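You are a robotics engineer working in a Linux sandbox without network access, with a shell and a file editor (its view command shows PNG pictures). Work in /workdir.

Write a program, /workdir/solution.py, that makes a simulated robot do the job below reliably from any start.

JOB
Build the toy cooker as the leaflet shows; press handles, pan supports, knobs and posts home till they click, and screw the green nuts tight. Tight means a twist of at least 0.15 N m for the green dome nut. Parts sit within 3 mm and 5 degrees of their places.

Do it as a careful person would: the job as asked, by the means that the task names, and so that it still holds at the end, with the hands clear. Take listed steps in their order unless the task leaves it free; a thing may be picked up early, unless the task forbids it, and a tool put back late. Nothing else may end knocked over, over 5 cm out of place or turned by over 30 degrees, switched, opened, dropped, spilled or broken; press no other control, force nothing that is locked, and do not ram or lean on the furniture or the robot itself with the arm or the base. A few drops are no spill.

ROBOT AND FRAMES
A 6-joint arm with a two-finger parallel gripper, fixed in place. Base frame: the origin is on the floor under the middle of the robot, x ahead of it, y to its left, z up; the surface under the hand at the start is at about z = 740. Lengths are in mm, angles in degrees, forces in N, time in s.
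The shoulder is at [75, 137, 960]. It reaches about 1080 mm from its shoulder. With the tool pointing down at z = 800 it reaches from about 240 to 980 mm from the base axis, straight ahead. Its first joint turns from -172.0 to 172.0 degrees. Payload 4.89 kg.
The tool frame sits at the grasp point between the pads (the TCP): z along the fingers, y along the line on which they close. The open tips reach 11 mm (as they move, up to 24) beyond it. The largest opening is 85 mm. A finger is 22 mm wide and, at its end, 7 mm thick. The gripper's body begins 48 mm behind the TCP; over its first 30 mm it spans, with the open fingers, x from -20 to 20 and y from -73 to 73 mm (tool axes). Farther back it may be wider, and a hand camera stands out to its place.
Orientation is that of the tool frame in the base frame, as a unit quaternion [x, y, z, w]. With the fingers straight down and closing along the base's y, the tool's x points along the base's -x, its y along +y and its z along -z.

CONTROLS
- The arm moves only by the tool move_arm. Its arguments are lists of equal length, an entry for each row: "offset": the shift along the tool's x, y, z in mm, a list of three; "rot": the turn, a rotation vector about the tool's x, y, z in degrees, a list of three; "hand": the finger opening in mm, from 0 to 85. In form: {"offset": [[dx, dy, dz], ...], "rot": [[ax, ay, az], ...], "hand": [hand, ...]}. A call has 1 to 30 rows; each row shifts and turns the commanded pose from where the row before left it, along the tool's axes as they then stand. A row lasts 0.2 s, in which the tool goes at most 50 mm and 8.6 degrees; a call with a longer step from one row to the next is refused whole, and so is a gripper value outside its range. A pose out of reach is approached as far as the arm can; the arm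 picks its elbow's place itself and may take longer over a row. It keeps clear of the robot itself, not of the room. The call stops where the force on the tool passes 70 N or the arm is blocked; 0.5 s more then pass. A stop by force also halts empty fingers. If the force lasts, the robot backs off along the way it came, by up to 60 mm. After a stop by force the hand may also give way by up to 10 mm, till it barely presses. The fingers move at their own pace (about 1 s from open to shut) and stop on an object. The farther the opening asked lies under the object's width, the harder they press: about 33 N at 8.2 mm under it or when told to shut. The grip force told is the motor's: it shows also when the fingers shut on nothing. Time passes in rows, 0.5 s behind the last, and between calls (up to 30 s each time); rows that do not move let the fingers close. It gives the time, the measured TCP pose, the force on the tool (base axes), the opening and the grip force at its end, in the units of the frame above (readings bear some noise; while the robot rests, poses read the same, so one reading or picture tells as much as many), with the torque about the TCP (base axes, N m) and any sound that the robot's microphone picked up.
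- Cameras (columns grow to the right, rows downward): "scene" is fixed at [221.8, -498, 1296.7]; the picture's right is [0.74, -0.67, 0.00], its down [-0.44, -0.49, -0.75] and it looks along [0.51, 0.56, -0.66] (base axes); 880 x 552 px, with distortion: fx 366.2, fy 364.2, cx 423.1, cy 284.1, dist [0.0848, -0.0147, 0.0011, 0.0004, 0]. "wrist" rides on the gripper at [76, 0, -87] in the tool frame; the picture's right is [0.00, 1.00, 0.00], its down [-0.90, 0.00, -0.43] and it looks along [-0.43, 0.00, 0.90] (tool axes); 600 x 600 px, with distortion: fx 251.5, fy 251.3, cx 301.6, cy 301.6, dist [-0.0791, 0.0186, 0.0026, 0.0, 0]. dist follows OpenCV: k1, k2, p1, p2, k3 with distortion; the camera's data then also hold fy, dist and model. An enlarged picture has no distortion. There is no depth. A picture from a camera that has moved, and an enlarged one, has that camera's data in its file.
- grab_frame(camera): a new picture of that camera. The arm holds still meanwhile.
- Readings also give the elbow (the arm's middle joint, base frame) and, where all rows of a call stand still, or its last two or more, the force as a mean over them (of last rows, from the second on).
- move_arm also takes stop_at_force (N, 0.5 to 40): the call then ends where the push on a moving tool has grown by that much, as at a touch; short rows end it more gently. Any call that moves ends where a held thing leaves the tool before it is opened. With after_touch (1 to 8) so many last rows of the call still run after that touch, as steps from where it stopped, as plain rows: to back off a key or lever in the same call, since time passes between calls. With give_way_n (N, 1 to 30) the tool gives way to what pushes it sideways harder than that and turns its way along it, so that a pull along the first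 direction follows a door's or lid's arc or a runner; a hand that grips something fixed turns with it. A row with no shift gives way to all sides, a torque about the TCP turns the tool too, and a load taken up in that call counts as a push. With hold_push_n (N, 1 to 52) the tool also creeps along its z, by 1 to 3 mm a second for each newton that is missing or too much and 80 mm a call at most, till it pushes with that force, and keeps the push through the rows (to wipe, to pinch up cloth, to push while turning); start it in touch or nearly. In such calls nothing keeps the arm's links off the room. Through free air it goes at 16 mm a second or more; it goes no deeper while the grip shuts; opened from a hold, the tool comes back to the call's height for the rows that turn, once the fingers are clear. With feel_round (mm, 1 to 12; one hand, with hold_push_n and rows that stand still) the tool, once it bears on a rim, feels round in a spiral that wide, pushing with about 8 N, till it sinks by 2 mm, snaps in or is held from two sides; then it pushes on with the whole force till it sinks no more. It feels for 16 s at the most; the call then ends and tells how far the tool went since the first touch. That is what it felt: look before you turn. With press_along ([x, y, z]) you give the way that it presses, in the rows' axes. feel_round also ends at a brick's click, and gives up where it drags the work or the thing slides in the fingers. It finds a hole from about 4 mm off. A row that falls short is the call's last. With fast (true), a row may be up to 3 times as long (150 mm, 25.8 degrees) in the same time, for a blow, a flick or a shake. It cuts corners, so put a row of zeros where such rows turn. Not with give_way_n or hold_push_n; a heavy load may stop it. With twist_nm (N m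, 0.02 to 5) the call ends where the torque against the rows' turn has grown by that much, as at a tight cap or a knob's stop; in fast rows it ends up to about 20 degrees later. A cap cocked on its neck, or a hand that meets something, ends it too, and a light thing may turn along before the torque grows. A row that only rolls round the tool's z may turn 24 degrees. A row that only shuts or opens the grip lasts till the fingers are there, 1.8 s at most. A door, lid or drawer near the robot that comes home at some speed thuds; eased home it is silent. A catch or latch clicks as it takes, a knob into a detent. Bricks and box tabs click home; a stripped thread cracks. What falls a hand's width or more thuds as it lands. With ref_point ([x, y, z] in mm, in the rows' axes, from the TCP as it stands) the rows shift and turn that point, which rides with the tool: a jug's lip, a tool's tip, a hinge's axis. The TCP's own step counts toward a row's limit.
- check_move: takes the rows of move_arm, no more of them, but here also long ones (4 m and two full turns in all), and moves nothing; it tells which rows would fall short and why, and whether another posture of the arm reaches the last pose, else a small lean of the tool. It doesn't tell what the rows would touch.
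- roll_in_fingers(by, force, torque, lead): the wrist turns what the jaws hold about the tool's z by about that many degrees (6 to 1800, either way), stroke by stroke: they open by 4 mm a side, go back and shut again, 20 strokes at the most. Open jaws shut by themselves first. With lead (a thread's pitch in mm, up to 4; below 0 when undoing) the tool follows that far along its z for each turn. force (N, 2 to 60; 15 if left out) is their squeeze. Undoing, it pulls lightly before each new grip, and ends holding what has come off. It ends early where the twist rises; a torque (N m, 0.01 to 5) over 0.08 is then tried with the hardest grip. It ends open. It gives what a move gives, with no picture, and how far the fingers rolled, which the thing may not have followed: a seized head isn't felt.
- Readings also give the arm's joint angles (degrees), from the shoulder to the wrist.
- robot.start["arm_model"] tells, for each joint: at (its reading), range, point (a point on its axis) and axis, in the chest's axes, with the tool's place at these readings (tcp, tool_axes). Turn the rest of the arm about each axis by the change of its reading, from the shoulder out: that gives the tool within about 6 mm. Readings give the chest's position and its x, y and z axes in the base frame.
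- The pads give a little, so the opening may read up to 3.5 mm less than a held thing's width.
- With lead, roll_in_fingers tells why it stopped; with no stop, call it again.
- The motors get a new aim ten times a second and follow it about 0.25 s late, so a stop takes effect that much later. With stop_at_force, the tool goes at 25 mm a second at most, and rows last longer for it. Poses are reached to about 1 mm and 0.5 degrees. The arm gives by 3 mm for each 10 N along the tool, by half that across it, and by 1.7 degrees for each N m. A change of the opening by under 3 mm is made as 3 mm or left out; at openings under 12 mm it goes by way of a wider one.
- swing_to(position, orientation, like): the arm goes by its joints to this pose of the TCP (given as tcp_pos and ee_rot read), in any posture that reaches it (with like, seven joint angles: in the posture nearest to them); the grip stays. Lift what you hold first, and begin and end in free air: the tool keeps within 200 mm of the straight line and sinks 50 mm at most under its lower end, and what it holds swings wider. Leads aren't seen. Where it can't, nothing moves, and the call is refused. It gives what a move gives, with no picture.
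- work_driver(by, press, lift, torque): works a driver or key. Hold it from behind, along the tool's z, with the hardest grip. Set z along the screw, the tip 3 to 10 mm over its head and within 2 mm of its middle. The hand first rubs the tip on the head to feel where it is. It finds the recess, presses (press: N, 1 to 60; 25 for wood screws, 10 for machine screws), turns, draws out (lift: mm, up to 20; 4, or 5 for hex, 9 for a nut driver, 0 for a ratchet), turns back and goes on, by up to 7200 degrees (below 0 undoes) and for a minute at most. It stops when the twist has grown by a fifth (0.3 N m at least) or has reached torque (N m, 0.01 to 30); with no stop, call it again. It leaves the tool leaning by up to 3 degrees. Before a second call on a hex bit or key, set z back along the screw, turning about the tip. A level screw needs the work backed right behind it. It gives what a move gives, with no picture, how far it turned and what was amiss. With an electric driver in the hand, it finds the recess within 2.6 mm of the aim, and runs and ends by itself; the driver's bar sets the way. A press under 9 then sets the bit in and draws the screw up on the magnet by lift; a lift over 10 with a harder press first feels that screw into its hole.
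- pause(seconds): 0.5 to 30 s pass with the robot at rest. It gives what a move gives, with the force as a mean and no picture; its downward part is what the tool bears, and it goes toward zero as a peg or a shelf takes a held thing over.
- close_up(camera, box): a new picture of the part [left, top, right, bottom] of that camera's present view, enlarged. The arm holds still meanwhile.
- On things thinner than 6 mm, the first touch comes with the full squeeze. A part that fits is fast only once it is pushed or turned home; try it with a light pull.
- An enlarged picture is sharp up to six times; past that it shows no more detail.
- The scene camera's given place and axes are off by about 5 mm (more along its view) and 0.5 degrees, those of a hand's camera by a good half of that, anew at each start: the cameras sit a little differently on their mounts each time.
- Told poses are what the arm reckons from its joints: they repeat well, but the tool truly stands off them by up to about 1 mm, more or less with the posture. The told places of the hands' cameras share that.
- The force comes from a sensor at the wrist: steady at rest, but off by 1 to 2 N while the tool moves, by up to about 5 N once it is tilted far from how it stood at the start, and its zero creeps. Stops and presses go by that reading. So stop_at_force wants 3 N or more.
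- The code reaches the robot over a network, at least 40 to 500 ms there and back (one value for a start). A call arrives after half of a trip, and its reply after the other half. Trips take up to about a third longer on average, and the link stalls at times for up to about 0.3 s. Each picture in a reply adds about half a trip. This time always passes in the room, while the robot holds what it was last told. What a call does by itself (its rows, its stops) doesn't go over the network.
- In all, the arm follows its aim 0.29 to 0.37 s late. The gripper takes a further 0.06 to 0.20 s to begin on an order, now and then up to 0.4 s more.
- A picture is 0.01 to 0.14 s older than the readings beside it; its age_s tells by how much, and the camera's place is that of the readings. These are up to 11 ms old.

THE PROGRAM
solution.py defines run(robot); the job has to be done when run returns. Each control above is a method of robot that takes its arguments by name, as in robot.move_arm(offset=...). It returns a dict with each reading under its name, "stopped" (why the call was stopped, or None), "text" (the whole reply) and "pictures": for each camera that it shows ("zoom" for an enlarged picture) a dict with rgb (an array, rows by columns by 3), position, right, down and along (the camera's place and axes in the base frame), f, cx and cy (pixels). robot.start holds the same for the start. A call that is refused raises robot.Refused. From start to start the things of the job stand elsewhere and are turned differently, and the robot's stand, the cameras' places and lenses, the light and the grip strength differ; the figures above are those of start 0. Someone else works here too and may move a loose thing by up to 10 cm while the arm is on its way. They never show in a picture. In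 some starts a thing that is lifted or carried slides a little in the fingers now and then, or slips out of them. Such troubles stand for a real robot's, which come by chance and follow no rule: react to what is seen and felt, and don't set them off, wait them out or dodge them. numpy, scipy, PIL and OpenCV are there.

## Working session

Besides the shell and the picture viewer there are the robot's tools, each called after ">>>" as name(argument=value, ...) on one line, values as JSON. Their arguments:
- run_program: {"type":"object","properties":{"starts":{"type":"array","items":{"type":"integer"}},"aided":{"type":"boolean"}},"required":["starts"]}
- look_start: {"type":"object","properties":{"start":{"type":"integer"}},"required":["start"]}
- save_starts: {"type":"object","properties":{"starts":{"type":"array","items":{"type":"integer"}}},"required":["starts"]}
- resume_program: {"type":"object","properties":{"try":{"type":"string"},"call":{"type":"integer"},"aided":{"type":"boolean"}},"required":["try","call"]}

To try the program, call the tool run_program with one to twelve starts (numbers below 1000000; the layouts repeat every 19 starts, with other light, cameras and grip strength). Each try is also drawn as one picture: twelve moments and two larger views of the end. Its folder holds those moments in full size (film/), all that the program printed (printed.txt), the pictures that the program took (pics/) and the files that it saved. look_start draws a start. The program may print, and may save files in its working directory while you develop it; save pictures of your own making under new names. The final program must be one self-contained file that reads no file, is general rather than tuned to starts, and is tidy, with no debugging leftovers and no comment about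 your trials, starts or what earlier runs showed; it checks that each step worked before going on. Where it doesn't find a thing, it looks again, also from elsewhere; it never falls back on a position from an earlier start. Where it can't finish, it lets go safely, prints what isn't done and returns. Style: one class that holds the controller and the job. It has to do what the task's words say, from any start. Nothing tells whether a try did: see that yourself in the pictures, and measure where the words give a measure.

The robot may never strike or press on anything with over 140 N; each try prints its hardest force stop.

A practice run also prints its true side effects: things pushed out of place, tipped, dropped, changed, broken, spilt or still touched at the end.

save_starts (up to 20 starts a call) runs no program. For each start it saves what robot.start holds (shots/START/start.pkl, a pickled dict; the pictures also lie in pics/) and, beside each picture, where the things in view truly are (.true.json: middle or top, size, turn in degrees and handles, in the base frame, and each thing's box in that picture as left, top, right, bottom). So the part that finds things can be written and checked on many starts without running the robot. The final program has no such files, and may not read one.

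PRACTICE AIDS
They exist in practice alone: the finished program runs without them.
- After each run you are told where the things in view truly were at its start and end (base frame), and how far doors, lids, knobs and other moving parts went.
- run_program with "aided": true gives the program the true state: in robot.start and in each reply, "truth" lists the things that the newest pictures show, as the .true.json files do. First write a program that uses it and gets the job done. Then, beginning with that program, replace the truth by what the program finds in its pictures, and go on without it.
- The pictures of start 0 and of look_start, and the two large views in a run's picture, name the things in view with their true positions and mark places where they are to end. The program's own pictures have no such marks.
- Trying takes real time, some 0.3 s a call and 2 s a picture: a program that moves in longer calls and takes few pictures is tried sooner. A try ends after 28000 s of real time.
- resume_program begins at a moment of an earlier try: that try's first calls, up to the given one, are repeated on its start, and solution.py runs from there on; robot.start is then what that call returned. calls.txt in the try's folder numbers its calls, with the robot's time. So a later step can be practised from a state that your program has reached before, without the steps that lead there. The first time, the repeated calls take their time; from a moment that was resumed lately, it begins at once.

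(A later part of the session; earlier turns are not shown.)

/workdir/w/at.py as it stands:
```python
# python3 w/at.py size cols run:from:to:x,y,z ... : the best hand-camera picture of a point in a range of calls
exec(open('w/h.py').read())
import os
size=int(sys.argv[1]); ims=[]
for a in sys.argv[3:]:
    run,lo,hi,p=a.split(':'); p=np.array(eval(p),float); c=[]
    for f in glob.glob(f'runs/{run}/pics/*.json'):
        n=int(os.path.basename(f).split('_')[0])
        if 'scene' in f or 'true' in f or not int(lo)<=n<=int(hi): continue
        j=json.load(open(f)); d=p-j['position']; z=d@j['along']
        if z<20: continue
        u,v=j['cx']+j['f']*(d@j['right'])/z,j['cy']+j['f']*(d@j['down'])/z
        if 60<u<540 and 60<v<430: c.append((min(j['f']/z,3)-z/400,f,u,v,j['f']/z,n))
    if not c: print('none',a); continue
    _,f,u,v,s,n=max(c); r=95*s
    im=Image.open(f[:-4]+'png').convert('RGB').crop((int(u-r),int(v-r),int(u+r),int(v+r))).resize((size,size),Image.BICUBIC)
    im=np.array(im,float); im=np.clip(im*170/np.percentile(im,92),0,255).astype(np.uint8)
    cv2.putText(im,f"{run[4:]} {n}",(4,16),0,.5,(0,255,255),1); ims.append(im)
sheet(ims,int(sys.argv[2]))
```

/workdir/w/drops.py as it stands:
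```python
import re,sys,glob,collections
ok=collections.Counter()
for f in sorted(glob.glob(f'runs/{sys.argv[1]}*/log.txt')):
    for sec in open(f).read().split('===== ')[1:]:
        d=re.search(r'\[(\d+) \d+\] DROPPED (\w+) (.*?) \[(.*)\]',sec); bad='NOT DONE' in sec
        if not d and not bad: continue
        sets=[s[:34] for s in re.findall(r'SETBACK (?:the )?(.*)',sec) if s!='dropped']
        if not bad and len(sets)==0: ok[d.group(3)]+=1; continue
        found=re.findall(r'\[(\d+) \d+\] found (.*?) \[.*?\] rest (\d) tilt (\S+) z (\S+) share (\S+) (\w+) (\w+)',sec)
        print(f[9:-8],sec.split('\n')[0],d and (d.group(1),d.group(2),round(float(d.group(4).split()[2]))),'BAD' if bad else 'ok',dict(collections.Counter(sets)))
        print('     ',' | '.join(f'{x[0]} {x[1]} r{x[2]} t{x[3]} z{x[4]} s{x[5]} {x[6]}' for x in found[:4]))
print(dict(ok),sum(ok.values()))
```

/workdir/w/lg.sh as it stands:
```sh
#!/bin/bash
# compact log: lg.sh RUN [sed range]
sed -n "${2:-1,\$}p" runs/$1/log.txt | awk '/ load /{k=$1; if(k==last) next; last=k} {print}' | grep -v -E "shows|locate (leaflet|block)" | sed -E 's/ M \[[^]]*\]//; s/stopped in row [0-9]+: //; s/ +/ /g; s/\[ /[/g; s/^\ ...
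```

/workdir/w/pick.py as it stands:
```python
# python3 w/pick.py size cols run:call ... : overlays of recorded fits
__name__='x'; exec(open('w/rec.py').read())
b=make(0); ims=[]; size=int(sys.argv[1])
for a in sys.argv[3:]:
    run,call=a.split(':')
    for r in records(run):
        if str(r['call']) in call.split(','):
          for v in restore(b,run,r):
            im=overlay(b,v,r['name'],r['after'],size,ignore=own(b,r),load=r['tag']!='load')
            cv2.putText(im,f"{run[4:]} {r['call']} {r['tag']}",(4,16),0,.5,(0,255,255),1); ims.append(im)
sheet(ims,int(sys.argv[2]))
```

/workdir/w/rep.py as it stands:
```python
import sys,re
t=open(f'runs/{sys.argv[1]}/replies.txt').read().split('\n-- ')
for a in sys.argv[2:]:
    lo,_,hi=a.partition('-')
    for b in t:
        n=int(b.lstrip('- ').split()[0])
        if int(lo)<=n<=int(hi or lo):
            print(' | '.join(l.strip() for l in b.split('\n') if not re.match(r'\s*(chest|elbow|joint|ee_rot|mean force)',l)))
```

>>> run_program(starts=[113,114,115,116,117,118,119,120,121,122])

```text
start 113: the program ran to its end; ended at 2117 s after 745 calls; force stops 0; side effects: none; picture: runs/030_start113/film.png
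truly, at the start (base frame, mm): toy cooker body middle [666.0, -103.0, 779.0], turned -91.0 degrees; toy sink middle [794.0, 216.0, 756.0], turned 174.0 degrees; toy spout middle [908.0, -523.0, 748.0], turned 168.0 degrees; toy hob ring middle [568.0, 226.0, 745.0], turned -102.0 degrees; toy hob ring middle [991.0, 162.0, 745.0], turned 162.0 degrees; tiled back panel middle [714.0, -304.0, 788.0], turned 0.0 degrees; blue top rail middle [694.0, 110.0, 745.0], turned -7.0 degrees; red tap handle middle [869.0, -118.0, 749.0], turned -137.0 degrees; blue tap handle middle [914.0, 281.0, 749.0], turned 32.0 degrees; toy pan support middle [804.0, -472.0, 746.0], turned 84.0 degrees; toy cooker knob middle [706.0, 209.0, 749.0], turned 131.0 degrees; grooved post middle [714.0, -354.0, 807.0], turned -90.0 degrees; green dome nut middle [756.0, -656.0, 752.0], turned 56.0 degrees; toy pan support middle [624.0, -514.0, 746.0], turned -180.0 degrees; toy cooker knob middle [699.0, 279.0, 749.0], turned -97.0 degrees; grooved post middle [624.0, -354.0, 807.0], turned -90.0 degrees
truly, at the end (base frame, mm): toy cooker body middle [651.0, -86.0, 779.0], turned -109.0 degrees; toy sink middle [645.0, 6.0, 798.0], turned 71.0 degrees; toy spout middle [676.0, -8.0, 822.0], turned -107.0 degrees; toy hob ring middle [651.0, -121.0, 805.0], turned -140.0 degrees; toy hob ring middle [626.0, -192.0, 805.0], turned 83.0 degrees; tiled back panel middle [714.0, -304.0, 788.0], turned 0.0 degrees; blue top rail middle [694.0, 110.0, 745.0], turned -7.0 degrees; red tap handle middle [716.0, 27.0, 809.0], turned -97.0 degrees; blue tap handle middle [688.0, -54.0, 809.0], turned -48.0 degrees; toy pan support middle [651.0, -121.0, 817.0], turned 71.0 degrees; toy cooker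 knob middle [557.0, -168.0, 809.0], turned 102.0 degrees; grooved post middle [714.0, -354.0, 807.0], turned -90.0 degrees; green dome nut middle [756.0, -656.0, 752.0], turned 56.0 degrees; toy pan support middle [627.0, -192.0, 817.0], turned 161.0 degrees; toy cooker knob middle [581.0, -97.0, 809.0], turned -156.0 degrees; grooved post middle [624.0, -354.0, 807.0], turned -90.0 degrees
NOT DONE 1 spout
end at 2116.9 cpu 529 ['sink', 'spout', 'post', 'post', 'panel', 'rail', 'nut', 'nut']

start 114: the program ran to its end; ended at 1524 s after 589 calls; force stops 0; side effects: none; picture: runs/030_start114/film.png
truly, at the start (base frame, mm): toy cooker body middle [676.0, -77.0, 779.0], turned -170.0 degrees; toy sink middle [742.0, 265.0, 756.0], turned -180.0 degrees; toy spout middle [518.0, -406.0, 748.0], turned -18.0 degrees; toy hob ring middle [527.0, 235.0, 745.0], turned -129.0 degrees; toy hob ring middle [874.0, 402.0, 745.0], turned 128.0 degrees; tiled back panel middle [604.0, -285.0, 788.0], turned -8.0 degrees; blue top rail middle [713.0, 104.0, 745.0], turned 8.0 degrees; red tap handle middle [583.0, -537.0, 749.0], turned 152.0 degrees; blue tap handle middle [704.0, 177.0, 749.0], turned 171.0 degrees; toy pan support middle [674.0, -479.0, 746.0], turned -21.0 degrees; toy cooker knob middle [827.0, 324.0, 749.0], turned 18.0 degrees; grooved post middle [597.0, -334.0, 807.0], turned -98.0 degrees; green dome nut middle [608.0, -425.0, 752.0], turned -90.0 degrees; toy pan support middle [771.0, -544.0, 746.0], turned -129.0 degrees; toy cooker knob middle [529.0, 319.0, 749.0], turned -115.0 degrees; grooved post middle [508.0, -321.0, 807.0], turned -98.0 degrees
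truly, at the end (base frame, mm): toy cooker body middle [676.0, -77.0, 779.0], turned -170.0 degrees; toy sink middle [754.0, -27.0, 798.0], turned -170.0 degrees; toy spout middle [761.0, -71.0, 822.0], turned -169.0 degrees; toy hob ring middle [572.0, -108.0, 805.0], turned -179.0 degrees; toy hob ring middle [645.0, -95.0, 805.0], turned 94.0 degrees; tiled back panel middle [604.0, -282.0, 788.0], turned -8.0 degrees; blue top rail middle [713.0, 104.0, 745.0], turned 8.0 degrees; red tap handle middle [807.0, -79.0, 809.0], turned 121.0 degrees; blue tap handle middle [722.0, -94.0, 809.0], turned 156.0 degrees; toy pan support middle [646.0, -94.0, 817.0], turned 12.0 degrees; toy cooker knob middle [559.0, -35.0, 809.0], turned -32.0 degrees; grooved post middle [597.0, -334.0, 807.0], turned -98.0 degrees; green dome nut middle [608.0, -425.0, 752.0], turned -90.0 degrees; toy pan support middle [572.0, -108.0, 817.0], turned -79.0 degrees; toy cooker knob middle [633.0, -22.0, 809.0], turned -165.0 degrees; grooved post middle [508.0, -321.0, 807.0], turned -98.0 degrees
end at 1524.0 cpu 220 ['post', 'post', 'panel', 'rail', 'nut', 'nut']

start 115: the program ran to its end; ended at 1546 s after 600 calls; force stops 0; side effects: none; picture: runs/030_start115/film.png
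truly, at the start (base frame, mm): toy cooker body middle [660.0, 30.0, 779.0], turned 61.0 degrees; toy sink middle [743.0, 262.0, 756.0], turned -175.0 degrees; toy spout middle [767.0, -523.0, 748.0], turned 130.0 degrees; toy hob ring middle [876.0, 168.0, 745.0], turned 151.0 degrees; toy hob ring middle [701.0, 362.0, 745.0], turned 87.0 degrees; tiled back panel middle [748.0, -199.0, 788.0], turned -4.0 degrees; blue top rail middle [812.0, 503.0, 745.0], turned -10.0 degrees; red tap handle middle [553.0, -448.0, 749.0], turned 136.0 degrees; blue tap handle middle [860.0, 405.0, 749.0], turned 99.0 degrees; toy pan support middle [925.0, -340.0, 746.0], turned 49.0 degrees; toy cooker knob middle [933.0, 287.0, 749.0], turned -51.0 degrees; grooved post middle [745.0, -249.0, 807.0], turned -94.0 degrees; green dome nut middle [804.0, -452.0, 752.0], turned -175.0 degrees; toy pan support middle [665.0, -348.0, 746.0], turned 156.0 degrees; toy cooker knob middle [549.0, 374.0, 749.0], turned 73.0 degrees; grooved post middle [655.0, -242.0, 807.0], turned -94.0 degrees
truly, at the end (base frame, mm): toy cooker body middle [660.0, 30.0, 779.0], turned 61.0 degrees; toy sink middle [649.0, -61.0, 798.0], turned -119.0 degrees; toy spout middle [610.0, -38.0, 822.0], turned 61.0 degrees; toy hob ring middle [702.0, 130.0, 805.0], turned 175.0 degrees; toy hob ring middle [666.0, 65.0, 805.0], turned 71.0 degrees; tiled back panel middle [751.0, -177.0, 788.0], turned -9.0 degrees; blue top rail middle [812.0, 503.0, 745.0], turned -10.0 degrees; red tap handle middle [576.0, -69.0, 809.0], turned -148.0 degrees; blue tap handle middle [618.0, 6.0, 809.0], turned 5.0 degrees; toy pan support middle [703.0, 130.0, 817.0], turned 60.0 degrees; toy cooker knob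 middle [731.0, 29.0, 809.0], turned -85.0 degrees; grooved post middle [742.0, -230.0, 807.0], turned -99.0 degrees; green dome nut middle [804.0, -452.0, 752.0], turned -175.0 degrees; toy pan support middle [666.0, 65.0, 817.0], turned -120.0 degrees; toy cooker knob middle [767.0, 94.0, 809.0], turned 51.0 degrees; grooved post middle [654.0, -215.0, 807.0], turned -97.0 degrees
end at 1545.7 cpu 176 ['post', 'post', 'panel', 'rail', 'nut', 'nut']

start 116: the program ran to its end; ended at 1581 s after 588 calls; force stops 0; side effects: none; picture: runs/030_start116/film.png
truly, at the start (base frame, mm): toy cooker body middle [592.0, 20.0, 779.0], turned -90.0 degrees; toy sink middle [606.0, 429.0, 756.0], turned 60.0 degrees; toy spout middle [529.0, -426.0, 748.0], turned 118.0 degrees; toy hob ring middle [423.0, -26.0, 745.0], turned -149.0 degrees; toy hob ring middle [660.0, 540.0, 745.0], turned 134.0 degrees; tiled back panel middle [565.0, -210.0, 788.0], turned 0.0 degrees; blue top rail middle [552.0, 231.0, 745.0], turned -8.0 degrees; red tap handle middle [656.0, -390.0, 749.0], turned -125.0 degrees; blue tap handle middle [639.0, 315.0, 749.0], turned 92.0 degrees; toy pan support middle [764.0, -289.0, 746.0], turned 115.0 degrees; toy cooker knob middle [427.0, 62.0, 749.0], turned 32.0 degrees; grooved post middle [565.0, -260.0, 807.0], turned -90.0 degrees; green dome nut middle [765.0, -457.0, 752.0], turned -161.0 degrees; toy pan support middle [397.0, -128.0, 746.0], turned -111.0 degrees; toy cooker knob middle [505.0, 335.0, 749.0], turned 168.0 degrees; grooved post middle [475.0, -260.0, 807.0], turned -90.0 degrees
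truly, at the end (base frame, mm): toy cooker body middle [592.0, 20.0, 779.0], turned -90.0 degrees; toy sink middle [557.0, 105.0, 798.0], turned -91.0 degrees; toy spout middle [602.0, 106.0, 822.0], turned -90.0 degrees; toy hob ring middle [604.0, -12.0, 805.0], turned -152.0 degrees; toy hob ring middle [604.0, -88.0, 805.0], turned 44.0 degrees; tiled back panel middle [565.0, -210.0, 788.0], turned 0.0 degrees; blue top rail middle [552.0, 230.0, 745.0], turned -8.0 degrees; red tap handle middle [617.0, 148.0, 809.0], turned -35.0 degrees; blue tap handle middle [617.0, 62.0, 809.0], turned 14.0 degrees; toy pan support middle [604.0, -13.0, 817.0], turned 0.0 degrees; toy cooker knob middle [530.0, -13.0, 809.0], turned 33.0 degrees; grooved post middle [565.0, -260.0, 807.0], turned -90.0 degrees; green dome nut middle [765.0, -457.0, 752.0], turned -161.0 degrees; toy pan support middle [604.0, -88.0, 817.0], turned -89.0 degrees; toy cooker knob middle [530.0, -88.0, 809.0], turned 57.0 degrees; grooved post middle [475.0, -260.0, 807.0], turned -90.0 degrees
end at 1581.0 cpu 239 ['post', 'post', 'panel', 'rail', 'nut', 'nut']

start 117: the program ran to its end; ended at 1595 s after 625 calls; force stops 0; side effects: none; picture: runs/030_start117/film.png
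truly, at the start (base frame, mm): toy cooker body middle [722.0, -46.0, 779.0], turned -87.0 degrees; toy sink middle [882.0, 3.0, 756.0], turned -112.0 degrees; toy spout middle [551.0, -92.0, 748.0], turned 62.0 degrees; toy hob ring middle [767.0, 358.0, 745.0], turned -82.0 degrees; toy hob ring middle [923.0, 283.0, 745.0], turned -160.0 degrees; tiled back panel middle [731.0, -249.0, 788.0], turned 4.0 degrees; blue top rail middle [687.0, 159.0, 745.0], turned 7.0 degrees; red tap handle middle [531.0, -318.0, 749.0], turned 127.0 degrees; blue tap handle middle [675.0, 383.0, 749.0], turned 147.0 degrees; toy pan support middle [765.0, -498.0, 746.0], turned 162.0 degrees; toy cooker knob middle [658.0, 267.0, 749.0], turned 101.0 degrees; grooved post middle [734.0, -298.0, 807.0], turned -86.0 degrees; green dome nut middle [748.0, -389.0, 752.0], turned -58.0 degrees; toy pan support middle [564.0, -437.0, 746.0], turned 32.0 degrees; toy cooker knob middle [876.0, 178.0, 749.0], turned 151.0 degrees; grooved post middle [645.0, -304.0, 807.0], turned -86.0 degrees
truly, at the end (base frame, mm): toy cooker body middle [722.0, -46.0, 779.0], turned -87.0 degrees; toy sink middle [684.0, 38.0, 798.0], turned -87.0 degrees; toy spout middle [728.0, 39.0, 822.0], turned -87.0 degrees; toy hob ring middle [736.0, -78.0, 805.0], turned -173.0 degrees; toy hob ring middle [739.0, -153.0, 805.0], turned 144.0 degrees; tiled back panel middle [731.0, -249.0, 788.0], turned 4.0 degrees; blue top rail middle [687.0, 159.0, 745.0], turned 7.0 degrees; red tap handle middle [741.0, 83.0, 809.0], turned 32.0 degrees; blue tap handle middle [745.0, -3.0, 809.0], turned 90.0 degrees; toy pan support middle [736.0, -78.0, 817.0], turned -178.0 degrees; toy cooker knob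 middle [662.0, -82.0, 809.0], turned 63.0 degrees; grooved post middle [734.0, -299.0, 807.0], turned -86.0 degrees; green dome nut middle [748.0, -389.0, 752.0], turned -58.0 degrees; toy pan support middle [739.0, -153.0, 817.0], turned -177.0 degrees; toy cooker knob middle [665.0, -156.0, 809.0], turned 121.0 degrees; grooved post middle [645.0, -304.0, 807.0], turned -86.0 degrees
end at 1595.4 cpu 187 ['post', 'post', 'panel', 'rail', 'nut', 'nut']

start 118: the program ran to its end; ended at 2663 s after 840 calls; force stops 0; side effects: none; picture: runs/030_start118/film.png
truly, at the start (base frame, mm): toy cooker body middle [707.0, 15.0, 779.0], turned -90.0 degrees; toy sink middle [755.0, 356.0, 756.0], turned 57.0 degrees; toy spout middle [872.0, -26.0, 748.0], turned -44.0 degrees; toy hob ring middle [661.0, 342.0, 745.0], turned -95.0 degrees; toy hob ring middle [916.0, 298.0, 745.0], turned -43.0 degrees; tiled back panel middle [742.0, -245.0, 788.0], turned -13.0 degrees; blue top rail middle [737.0, 205.0, 745.0], turned 1.0 degrees; red tap handle middle [524.0, -370.0, 749.0], turned -148.0 degrees; blue tap handle middle [754.0, 488.0, 749.0], turned -165.0 degrees; toy pan support middle [539.0, -276.0, 746.0], turned 174.0 degrees; toy cooker knob middle [558.0, 1.0, 749.0], turned 165.0 degrees; grooved post middle [730.0, -293.0, 807.0], turned -103.0 degrees; green dome nut middle [860.0, -105.0, 752.0], turned -116.0 degrees; toy pan support middle [621.0, -424.0, 746.0], turned 19.0 degrees; toy cooker knob middle [584.0, 370.0, 749.0], turned -129.0 degrees; grooved post middle [643.0, -273.0, 807.0], turned -103.0 degrees
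truly, at the end (base frame, mm): toy cooker body middle [708.0, 12.0, 779.0], turned -92.0 degrees; toy sink middle [675.0, 97.0, 798.0], turned 88.0 degrees; toy spout middle [720.0, 96.0, 822.0], turned -92.0 degrees; toy hob ring middle [717.0, -97.0, 805.0], turned -25.0 degrees; toy hob ring middle [719.0, -22.0, 805.0], turned -74.0 degrees; tiled back panel middle [742.0, -245.0, 788.0], turned -13.0 degrees; blue top rail middle [738.0, 207.0, 745.0], turned 1.0 degrees; red tap handle middle [737.0, 139.0, 809.0], turned -68.0 degrees; blue tap handle middle [735.0, 53.0, 809.0], turned 55.0 degrees; toy pan support middle [717.0, -97.0, 817.0], turned 178.0 degrees; toy cooker knob middle [643.0, -95.0, 809.0], turned 149.0 degrees; grooved post middle [730.0, -293.0, 807.0], turned -103.0 degrees; green dome nut middle [860.0, -105.0, 752.0], turned -116.0 degrees; toy pan support middle [720.0, -22.0, 817.0], turned -2.0 degrees; toy cooker knob middle [646.0, -20.0, 809.0], turned 176.0 degrees; grooved post middle [643.0, -273.0, 807.0], turned -103.0 degrees
end at 2662.7 cpu 426 ['sink', 'spout', 'post', 'post', 'panel', 'rail', 'nut', 'nut']

start 119: the program ran to its end; ended at 1687 s after 588 calls; force stops 0; side effects: none; picture: runs/030_start119/film.png
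truly, at the start (base frame, mm): toy cooker body middle [666.0, -25.0, 779.0], turned 18.0 degrees; toy sink middle [775.0, 316.0, 756.0], turned -39.0 degrees; toy spout middle [604.0, -467.0, 748.0], turned -61.0 degrees; toy hob ring middle [664.0, 331.0, 745.0], turned 121.0 degrees; toy hob ring middle [671.0, 457.0, 745.0], turned -169.0 degrees; tiled back panel middle [652.0, -232.0, 788.0], turned 4.0 degrees; blue top rail middle [634.0, 205.0, 745.0], turned -1.0 degrees; red tap handle middle [715.0, -378.0, 749.0], turned 18.0 degrees; blue tap handle middle [568.0, 331.0, 749.0], turned -158.0 degrees; toy pan support middle [755.0, -519.0, 746.0], turned 142.0 degrees; toy cooker knob middle [866.0, 451.0, 749.0], turned 22.0 degrees; grooved post middle [656.0, -281.0, 807.0], turned -86.0 degrees; green dome nut middle [694.0, -442.0, 752.0], turned 22.0 degrees; toy pan support middle [579.0, -362.0, 746.0], turned -2.0 degrees; toy cooker knob middle [531.0, 143.0, 749.0], turned 91.0 degrees; grooved post middle [566.0, -288.0, 807.0], turned -86.0 degrees
truly, at the end (base frame, mm): toy cooker body middle [666.0, -25.0, 779.0], turned 18.0 degrees; toy sink middle [597.0, -84.0, 798.0], turned 18.0 degrees; toy spout middle [582.0, -42.0, 822.0], turned 18.0 degrees; toy hob ring middle [695.0, -4.0, 805.0], turned 94.0 degrees; toy hob ring middle [765.0, 20.0, 805.0], turned 151.0 degrees; tiled back panel middle [652.0, -234.0, 788.0], turned 4.0 degrees; blue top rail middle [634.0, 205.0, 745.0], turned -1.0 degrees; red tap handle middle [537.0, -41.0, 809.0], turned 79.0 degrees; blue tap handle middle [619.0, -14.0, 809.0], turned 71.0 degrees; toy pan support middle [765.0, 20.0, 817.0], turned -162.0 degrees; toy cooker knob middle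 [788.0, -51.0, 809.0], turned -43.0 degrees; grooved post middle [656.0, -281.0, 807.0], turned -86.0 degrees; green dome nut middle [694.0, -442.0, 752.0], turned 22.0 degrees; toy pan support middle [694.0, -4.0, 817.0], turned 18.0 degrees; toy cooker knob middle [717.0, -74.0, 809.0], turned 136.0 degrees; grooved post middle [566.0, -288.0, 807.0], turned -86.0 degrees
end at 1687.2 cpu 359 ['post', 'post', 'panel', 'rail', 'nut', 'nut']

start 120: the program ran to its end; ended at 1053 s after 444 calls; force stops 0; side effects: none; picture: runs/030_start120/film.png
truly, at the start (base frame, mm): toy cooker body middle [598.0, 54.0, 779.0], turned -91.0 degrees; toy sink middle [698.0, 341.0, 756.0], turned 176.0 degrees; toy spout middle [775.0, 27.0, 748.0], turned -51.0 degrees; toy hob ring middle [596.0, 361.0, 745.0], turned 110.0 degrees; toy hob ring middle [646.0, 482.0, 745.0], turned -64.0 degrees; tiled back panel middle [635.0, -158.0, 788.0], turned 0.0 degrees; blue top rail middle [581.0, 271.0, 745.0], turned 1.0 degrees; red tap handle middle [488.0, -306.0, 749.0], turned 94.0 degrees; blue tap handle middle [584.0, 561.0, 749.0], turned -148.0 degrees; toy pan support middle [754.0, -412.0, 746.0], turned 95.0 degrees; toy cooker knob middle [441.0, 352.0, 749.0], turned -95.0 degrees; grooved post middle [635.0, -208.0, 807.0], turned -90.0 degrees; green dome nut middle [531.0, -413.0, 752.0], turned -123.0 degrees; toy pan support middle [584.0, -318.0, 746.0], turned -154.0 degrees; toy cooker knob middle [493.0, 498.0, 749.0], turned 70.0 degrees; grooved post middle [545.0, -209.0, 807.0], turned -90.0 degrees
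truly, at the end (base frame, mm): toy cooker body middle [598.0, 53.0, 779.0], turned -91.0 degrees; toy sink middle [564.0, 139.0, 798.0], turned -91.0 degrees; toy spout middle [609.0, 138.0, 822.0], turned -91.0 degrees; toy hob ring middle [608.0, 20.0, 805.0], turned 79.0 degrees; toy hob ring middle [609.0, -55.0, 805.0], turned -158.0 degrees; tiled back panel middle [635.0, -158.0, 788.0], turned 0.0 degrees; blue top rail middle [581.0, 271.0, 745.0], turned 1.0 degrees; red tap handle middle [624.0, 181.0, 809.0], turned 171.0 degrees; blue tap handle middle [623.0, 95.0, 809.0], turned 136.0 degrees; toy pan support middle [609.0, 20.0, 817.0], turned 89.0 degrees; toy cooker knob middle [535.0, 21.0, 809.0], turned 148.0 degrees; grooved post middle [635.0, -208.0, 807.0], turned -90.0 degrees; green dome nut middle [531.0, -413.0, 752.0], turned -123.0 degrees; toy pan support middle [608.0, -55.0, 817.0], turned 179.0 degrees; toy cooker knob middle [534.0, -54.0, 809.0], turned 95.0 degrees; grooved post middle [545.0, -209.0, 807.0], turned -90.0 degrees
end at 1053.0 cpu 134 ['post', 'post', 'panel', 'rail', 'nut', 'nut']

start 121: the program ran to its end; ended at 1420 s after 601 calls; force stops 0; side effects: none; picture: runs/030_start121/film.png
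truly, at the start (base frame, mm): toy cooker body middle [607.0, -154.0, 779.0], turned 106.0 degrees; toy sink middle [642.0, 299.0, 756.0], turned 14.0 degrees; toy spout middle [856.0, -391.0, 748.0], turned -65.0 degrees; toy hob ring middle [442.0, 134.0, 745.0], turned 26.0 degrees; toy hob ring middle [523.0, 242.0, 745.0], turned -105.0 degrees; tiled back panel middle [515.0, -369.0, 788.0], turned -3.0 degrees; blue top rail middle [550.0, 60.0, 745.0], turned 1.0 degrees; red tap handle middle [409.0, -622.0, 749.0], turned 24.0 degrees; blue tap handle middle [691.0, 148.0, 749.0], turned -77.0 degrees; toy pan support middle [713.0, -477.0, 746.0], turned -61.0 degrees; toy cooker knob middle [415.0, -32.0, 749.0], turned 88.0 degrees; grooved post middle [513.0, -419.0, 807.0], turned -93.0 degrees; green dome nut middle [523.0, -499.0, 752.0], turned -45.0 degrees; toy pan support middle [706.0, -586.0, 746.0], turned 53.0 degrees; toy cooker knob middle [601.0, 168.0, 749.0], turned 102.0 degrees; grooved post middle [423.0, -414.0, 807.0], turned -93.0 degrees
truly, at the end (base frame, mm): toy cooker body middle [607.0, -154.0, 779.0], turned 106.0 degrees; toy sink middle [663.0, -227.0, 798.0], turned -74.0 degrees; toy spout middle [620.0, -238.0, 822.0], turned 106.0 degrees; toy hob ring middle [586.0, -125.0, 805.0], turned -63.0 degrees; toy hob ring middle [565.0, -53.0, 805.0], turned -137.0 degrees; tiled back panel middle [515.0, -369.0, 788.0], turned -3.0 degrees; blue top rail middle [550.0, 60.0, 745.0], turned 1.0 degrees; red tap handle middle [618.0, -284.0, 809.0], turned -21.0 degrees; blue tap handle middle [594.0, -201.0, 809.0], turned -102.0 degrees; toy pan support middle [586.0, -125.0, 817.0], turned 106.0 degrees; toy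 cooker knob middle [657.0, -105.0, 809.0], turned 45.0 degrees; grooved post middle [513.0, -419.0, 807.0], turned -93.0 degrees; green dome nut middle [523.0, -499.0, 752.0], turned -45.0 degrees; toy pan support middle [566.0, -53.0, 817.0], turned 106.0 degrees; toy cooker knob middle [637.0, -33.0, 809.0], turned 85.0 degrees; grooved post middle [423.0, -414.0, 807.0], turned -93.0 degrees
end at 1420.4 cpu 173 ['post', 'post', 'panel', 'rail', 'nut', 'nut']

start 122: the program ran to its end; ended at 1907 s after 718 calls; force stops 0; side effects: none; picture: runs/030_start122/film.png
truly, at the start (base frame, mm): toy cooker body middle [774.0, -155.0, 779.0], turned -8.0 degrees; toy sink middle [886.0, 411.0, 756.0], turned -88.0 degrees; toy spout middle [929.0, -457.0, 748.0], turned -13.0 degrees; toy hob ring middle [865.0, 230.0, 745.0], turned 45.0 degrees; toy hob ring middle [672.0, 405.0, 745.0], turned 96.0 degrees; tiled back panel middle [776.0, -314.0, 788.0], turned 1.0 degrees; blue top rail middle [725.0, 112.0, 745.0], turned -8.0 degrees; red tap handle middle [591.0, -376.0, 749.0], turned 110.0 degrees; blue tap handle middle [1049.0, 294.0, 749.0], turned -105.0 degrees; toy pan support middle [673.0, -614.0, 746.0], turned -174.0 degrees; toy cooker knob middle [666.0, 12.0, 749.0], turned -153.0 degrees; grooved post middle [777.0, -364.0, 807.0], turned -89.0 degrees; green dome nut middle [910.0, -577.0, 752.0], turned -82.0 degrees; toy pan support middle [778.0, -523.0, 746.0], turned -3.0 degrees; toy cooker knob middle [701.0, 232.0, 749.0], turned -8.0 degrees; grooved post middle [687.0, -365.0, 807.0], turned -89.0 degrees
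truly, at the end (base frame, mm): toy cooker body middle [774.0, -155.0, 779.0], turned -8.0 degrees; toy sink middle [685.0, -178.0, 798.0], turned 172.0 degrees; toy spout middle [691.0, -133.0, 822.0], turned -8.0 degrees; toy hob ring middle [808.0, -149.0, 805.0], turned 22.0 degrees; toy hob ring middle [883.0, -159.0, 805.0], turned 42.0 degrees; tiled back panel middle [776.0, -314.0, 788.0], turned 1.0 degrees; blue top rail middle [725.0, 112.0, 745.0], turned -8.0 degrees; red tap handle middle [651.0, -112.0, 809.0], turned 54.0 degrees; blue tap handle middle [736.0, -124.0, 809.0], turned -83.0 degrees; toy pan support middle [808.0, -148.0, 817.0], turned 172.0 degrees; toy cooker knob middle [798.0, -221.0, 809.0], turned -129.0 degrees; grooved post middle [777.0, -364.0, 807.0], turned -89.0 degrees; green dome nut middle [910.0, -577.0, 752.0], turned -82.0 degrees; toy pan support middle [883.0, -159.0, 817.0], turned 82.0 degrees; toy cooker knob middle [757.0, 109.0, 759.0], turned -19.0 degrees; grooved post middle [687.0, -365.0, 807.0], turned -89.0 degrees
NOT DONE 9 knob
end at 1906.7 cpu 438 ['knob', 'post', 'post', 'panel', 'rail', 'nut', 'nut']
```

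```bash
cd /workdir && python3 w/drops.py 030 2>&1 | cut -c1-170 | tail -24; W=120 w/lg.sh 030_start113 '/===== 1 /,/===== 2 /' | grep -v " shows \| examine " | head -48
```

```text
start113 1 spout ('57', 'carry', 816) BAD {'spout does not sit as it should': 1, 'spout is stuck': 3}
      82 spout r0 t0.6 z0.0 s0.62 None | 162 spout r1 t85.9 z36.2 s0.63 body | 191 spout r0 t92.6 z60.2 s0.88 body | 218 spout r0 t92.7 z60.0 s0.91 body
start114 1 spout ('99', 'late', 845) ok {'spout slipped out of the fingers': 1}
      126 spout r1 t0.7 z59.7 s0.72 body | 165 spout r1 t2.3 z0.0 s0.75 None
start115 1 spout ('87', 'carry', 907) ok {'arm was stopped': 2, 'spout did not come between the fin': 1}
      114 spout r1 t48.1 z7.8 s0.61 None | 189 spout r1 t2.7 z0.0 s0.65 None
start116 0 sink ('65', 'carry', 842) ok {'sink is not where it was': 1}
      55 sink r0 t0.4 z0.0 s0.88 None | 92 sink r0 t10.0 z4.8 s0.66 None
start116 1 spout ('158', 'late', 782) ok {'spout slipped out of the fingers': 1}
      148 spout r0 t1.8 z0.0 s0.65 None | 185 spout r0 t0.4 z0.0 s0.61 None
start118 3 blue handle ('276', 'carry', 890) ok {'no way to take the blue handle to ': 1, 'blue handle is stuck': 1}
      302 blue handle r0 t18.0 z6.9 s0.98 body | 328 blue handle r0 t21.9 z6.5 s0.97 None | 353 blue handle r0 t44.7 z8.4 s0.9 body | 381 blue handle r0 t2.7 z0.0 s0.8 No
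start121 8 knob ('497', 'carry', 855) ok {'knob slipped out of the fingers': 1}
      487 knob r0 t1.0 z0.0 s0.96 None | 523 knob r0 t3.1 z60.0 s0.92 body
start122 1 spout ('98', 'carry', 793) ok {'spout did not come between the fin': 1}
      182 spout r0 t39.0 z110.6 s0.59 None | 260 spout r1 t1.5 z0.0 s0.58 None
start122 7 support ('514', 'carry', 916) ok {'support is not in sight': 1}
      505 support r1 t2.2 z21.0 s0.73 block | 540 support r1 t1.8 z0.0 s0.67 None | 567 support r0 t0.3 z0.0 s0.94 None
start122 9 knob None BAD {'knob is not in sight': 5}
      
{'red handle': 6, 'knob': 13, 'sink': 8, 'blue handle': 3, 'support': 11, 'ring': 8, 'spout': 4} 53
46 ===== 1 spout
49 look spout [-2.29 0.15 -0. -0. 0. -5.36] share 0.75 149 297
53 grip spout lean -12 skew -12 off [-0.79 -0. 0.53] width 21.2 force 26.2 [-0.3, 0.0, 0.4]
57 DROPPED carry spout [800.3 -490.1 816.33]
58 SETBACK dropped
72 locate body [0.73, 0.26] [([666.6, -102.2], -90.6, 0.77, 1122), ([666.6, -102.2], -90.6, 0.78, 1122), ([666.5, -102.2
72 seek spout [(0.8, [890.0, -520.0, 751.0]), (0.49, [838.0, -564.0, 751.0]), (0.41, [615.0, -70.0, 811.0]), (0.4, [705.
82 found spout [891.72 -517.24 752.01] rest 0 tilt 0.6 z 0.0 share 0.62 None False
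85 look spout [0.68 0.65 -0. 0. 0. 0.33] share 0.50 124 326
91 grip spout lean -36 skew 0.0 off [-0.59 0. -0.25] width 18.7 force 25.5 [-0.9, -0.3, 0.0]
95 load spout [0.5 0.4 -2.7 0.9 -1.8 1.5] 0.96 231 253
96 body [-0.06 -0. 0.05 0. 0. -0.03] share 0.97
98 above off [-0.24 -0.08 19.03 0.08 -0.17 0.05] F [1.2, -0.6, -1.4] w 18.7 clicks 0 
99 down off [0.07 -0.28 15.53 0.08 -0.17 0.05] F [1.2, -0.5, -1.2] w 18.7 clicks 0 the force on
101 pushed off [0.31 0.36 1.37 0.19 -0.06 0.08] F [2.9, -2.1, 1.5] w 18.7 clicks 0 
101 pressed off [0.31 0.36 1.37 0.19 -0.06 0.08] F [2.9, -2.1, 1.5] w 18.7 clicks 0 
104 sits spout [0.29 0.12 0.77] share 0.22 -89 251
104 SETBACK the spout does not sit as it should
118 locate body [0.75, 0.27] [([667.8, -102.8], -91.2, 0.09, -1321), ([645.2, -86.1], -107.3, 0.76, 964), ([645.2, -86.0
118 seek spout [(0.52, [703.0, -6.0, 811.0]), (0.47, [607.0, 40.0, 811.0]), (0.41, [611.0, -14.0, 811.0]), (0.4, [692.0,
162 found spout [658.87 -28. 777.56] rest 1 tilt 85.9 z 36.2 share 0.63 body False
166 drag spout [53.62 -45. 0. ] -3.50 [0.0, -0.4, 0.0]
167 dragged [4.1 -3.12 -2.8 ] [0.2, 0.0, -0.1]
191 found spout [683.87 -12.34 800.32] rest 0 tilt 92.6 z 60.2 share 0.88 body False
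195 drag spout [63.44 -29.58 0. ] -3.81 [0.6, 0.0, 0.4]
196 dragged [5.13 -3.32 -4.11] [0.3, -0.1, -0.3]
218 found spout [685.9 -12.54 800.06] rest 0 tilt 92.7 z 60.0 share 0.91 body False
221 look spout [-0.03 -0.09 0.62 -0.27 -0. -0.01] share 0.95 262 280
225 grip spout lean -45 skew 0.0 off [-0.87 0. -0.35] width 18.7 force 25.0 [1.1, -1.1, -0.7]
230 SETBACK the spout is stuck
244 locate body [0.75, 0.29] [([647.4, -86.3], -107.9, 0.79, 1065), ([647.4, -86.3], -107.9, 0.83, 1094), ([647.5, -86.1
244 seek spout [(0.51, [707.0, -8.0, 811.0]), (0.44, [649.0, 58.0, 811.0]), (0.43, [617.0, -46.0, 811.0]), (0.4, [685.0,
301 found spout [685.37 -12.37 799.9 ] rest 0 tilt 92.7 z 59.8 share 0.9 body False
305 drag spout [63.44 -29.58 0. ] -2.98 [0.0, -0.2, 0.4]
306 dragged [5.92 -2.83 -2.99] [0.2, -0.4, 0.2]
328 found spout [687.02 -12.51 799.82] rest 0 tilt 92.8 z 59.8 share 0.87 body False
332 drag spout [60.62 -35. 0. ] -3.47 [0.0, -0.3, 0.2]
333 dragged [6.38 -3.46 -3.48] [0.1, -0.3, -0.1]
355 found spout [689.68 -13.51 799.79] rest 0 tilt 92.9 z 59.8 share 0.91 body False
358 look spout [0.12 -0.45 -2.22 -1.11 -0.02 -0.06] share 0.92 225 247
366 grip spout lean 45 skew 0.0 off [0.69 0. 1.41] width 18.7 force 28.0 [0.8, -12.3, 17.8]
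371 SETBACK the spout is stuck
385 locate body [0.75, 0.27] [([650.1, -85.1], -108.6, 0.82, 1040), ([650.1, -85.1], -108.6, 0.81, 1026), ([650.0, -85.1
385 seek spout [(0.49, [708.0, -5.0, 811.0]), (0.41, [762.0, 27.0, 811.0]), (0.4, [689.0, -9.0, 799.0]), (0.4, [630.0, -
397 found spout [689.03 -11.6 800.05] rest 0 tilt 92.7 z 60.0 share 0.91 body False
401 drag spout [63.44 -29.58 0. ] -3.28 [0.3, -0.3, 0.5]
402 dragged [5.65 -2.81 -3.59] [0.3, -0.3, -0.1]
424 found spout [691.24 -11.95 800. ] rest 0 tilt 93.0 z 60.0 share 0.93 body False
```

```bash
cd /workdir && python3 w/rep.py 030_start113 97-106 | cut -c1-330; W=130 w/lg.sh 029_start102 '/===== 1 /,/===== 4 /' | grep -i "spout\|body\|off \|====="
```

```text
97 move_arm {'offset': [-19.8, -0.1, 12.0], 'rot': 4, 'hand': 8.600000000000001, 'stop_at_force': 10} | time: 277.8 | tcp_pos: [695.3, -35.9, 845.0] | wrist_force: [1.1, -0.5, -1.2] | wrist_torque: [0.18, 0.08, 0.1] | grip_width: 18.7 | gripper_force: 25.8
98 move_arm {'offset': [-1.0, -1.4, 0.5], 'rot': 3, 'hand': 8.600000000000001} | time: 279.2 | tcp_pos: [693.8, -35.8, 844.0] | wrist_force: [1.2, -0.6, -1.4] | wrist_torque: [0.21, 0.08, 0.11] | grip_width: 18.7 | gripper_force: 24.9
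99 move_arm {'offset': [-17.1, -0.4, 10.4], 'rot': 9, 'hand': 8.600000000000001, 'stop_at_force': 4} | time: 280.7 | tcp_pos: [693.6, -36.1, 840.5] | wrist_force: [1.2, -0.5, -1.2] | wrist_torque: [0.19, 0.09, 0.12] | grip_width: 18.7 | gripper_force: 25.5 | stopped in row 4: the force on the tool changed by as much as was asked
100 move_arm {'offset': [0.0, 0.0, 0.0], 'rot': 6, 'hand': 8.600000000000001, 'hold_push_n': 8, 'press_along': [-0.8537, -0.0174, 0.5205]} | time: 282.7 | tcp_pos: [693.6, -36.3, 827.7] | wrist_force: [1.3, -1.0, -1.0] | wrist_torque: [0.19, 0.1, 0.12] | grip_width: 18.7 | gripper_force: 26.0
101 move_arm {'offset': [0.0, 0.0, 0.0], 'rot': 5, 'hand': 8.600000000000001, 'hold_push_n': 2, 'press_along': [-0.8537, -0.0174, 0.5205]} | time: 284.5 | tcp_pos: [694.2, -36.4, 826.3] | wrist_force: [2.9, -2.1, 1.5] | wrist_torque: [0.24, 0.06, 0.18] | grip_width: 18.7 | gripper_force: 25.5
102 move_arm {'offset': [0.0, 0.0, 0.0], 'rot': 4, 'hand': 32.6} | time: 286.5 | tcp_pos: [692.5, -36.0, 825.8] | wrist_force: [-2.7, -1.4, -0.9] | wrist_torque: [0.21, 0.1, 0.18] | grip_width: 33.1 | gripper_force: 2.1
103 move_arm {'offset': [44.6, 1.0, -67.1], 'rot': 9, 'hand': 32.6} | time: 289.1 | tcp_pos: [697.6, -69.5, 898.4] | wrist_force: [0.9, -0.3, -1.6] | wrist_torque: [0.23, 0.09, 0.05] | grip_width: 32.8 | gripper_force: 0.1
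104 close_up {'camera': 'wrist', 'box': [233, 281, 333, 381]} | 5.93 times; it has an f, cx and cy of its own
105 move_arm {'offset': [0.0, 0.0, 0.0], 'rot': 4, 'hand': 32.6} | time: 291.1 | tcp_pos: [697.5, -69.5, 898.4] | wrist_force: [1.1, -0.4, -1.7] | wrist_torque: [0.26, 0.09, 0.08] | grip_width: 32.8 | gripper_force: 0.1
106 move_arm {'offset': [36.0, 0.8, -21.9], 'rot': 5, 'hand': 32.6} | time: 292.9 | tcp_pos: [697.1, -69.3, 940.3] | wrist_force: [1.6, -0.5, -2.1] | wrist_torque: [0.31, 0.13, 0.15] | grip_width: 32.8 | gripper_force: 0.1
49 ===== 1 spout
52 look spout [0.39 0.75 -0. -0. -0. -1.09] share 0.54 59 333
56 grip spout lean 0 skew 0 off [0.21 -0. -0.56] width 19.6 force 28.8 [-0.7, -0.4, 0.4]
60 load spout [-0.2 -0. 0.2 0.5 0.9 0.5] 0.59 130 270
66 look spout [2.58 -0.27 -0. -0. 0. -0. ] share 0.51 126 280
70 grip spout lean -45 skew 0.0 off [-0.07 0. -0.07] width 18.7 force 27.9 [-1.9, 1.4, 1.9]
74 load spout [-0.2 -0.1 -2.2 1. -0.4 1.2] 0.78 138 200
75 body [-0.43 0.06 -0.06 0. 0. 0.06] share 0.84
76 above off [-0.06 -0.06 18.26 -0.14 0.06 0.11] F [-0.6, 2.3, 0.0] w 18.7 clicks 0 
77 down off [0.32 -0.16 -2.44 -0.14 0.06 0.11] F [-0.9, 2.2, 0.2] w 18.7 clicks 0 
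77 pressed off [0.32 -0.16 -2.44 -0.14 0.06 0.11] F [-0.9, 2.2, 0.2] w 18.7 clicks 0 
80 sits spout [0.62 0.6 1.76] share 0.80 221 293
80 ===== 2 red handle
87 grip red handle lean 0 skew 0 off [-0.79 0. 0.34] width 23.6 force 28.1 [-1.0, 0.0, 0.9]
92 body [-0.27 -0.72 0.05 0. 0. -0.03] share 0.98
93 above off [0.15 0.22 13.57 0.3 0.02 -0.09] F [-0.3, -1.3, 0.6] w 23.6 clicks 0 
94 down off [0.08 0.01 0.77 0.3 0.02 -0.09] F [-0.6, -0.7, 1.1] w 23.6 clicks 0 the force on
94 pressed off [0.08 0.01 0.77 0.3 0.02 -0.09] F [-0.6, -0.7, 1.1] w 23.6 clicks 0 the force on
104 ===== 3 blue handle
111 grip blue handle lean 0 skew 0 off [0.99 -0. -0.46] width 23.2 force 26.8 [-0.6, 0.0, -0.1]
116 body [0.06 0.6 -0.27 0. 0. -0. ] share 0.86
119 above off [-0.18 -0.2 13.45 0.11 -0.17 0.06] F [-0.2, -0.5, 0.0] w 23.2 clicks 1 
120 down off [0.05 -0.19 1.15 0.11 -0.17 0.06] F [-0.1, 0.6, 1.7] w 23.2 clicks 1 the force on
120 pressed off [0.05 -0.19 1.15 0.11 -0.17 0.06] F [-0.1, 0.6, 1.7] w 23.2 clicks 1 the force on
130 ===== 4 ring
```

```bash
cd /workdir && python3 w/pick.py 330 4 030_start113:96,104,191 && cp w/a.png w/b.png && python3 w/at.py 330 4 029_start102:60:110:621,-238,815 029_start102:110:160:621,-238,815 029_start102:160:330:621,-238,815 029_start102:400:600:621,-238,815 && python3 -c "
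from PIL import Image
a=Image.open('/workdir/w/b.png');b=Image.open('/workdir/w/a.png');c=Image.new('RGB',(max(a.width,b.width),a.height+b.height));c.paste(a,(0,0));c.paste(b,(0,a.height));c.save('/workdir/w/a.png')"
```

```text
(no output)
```

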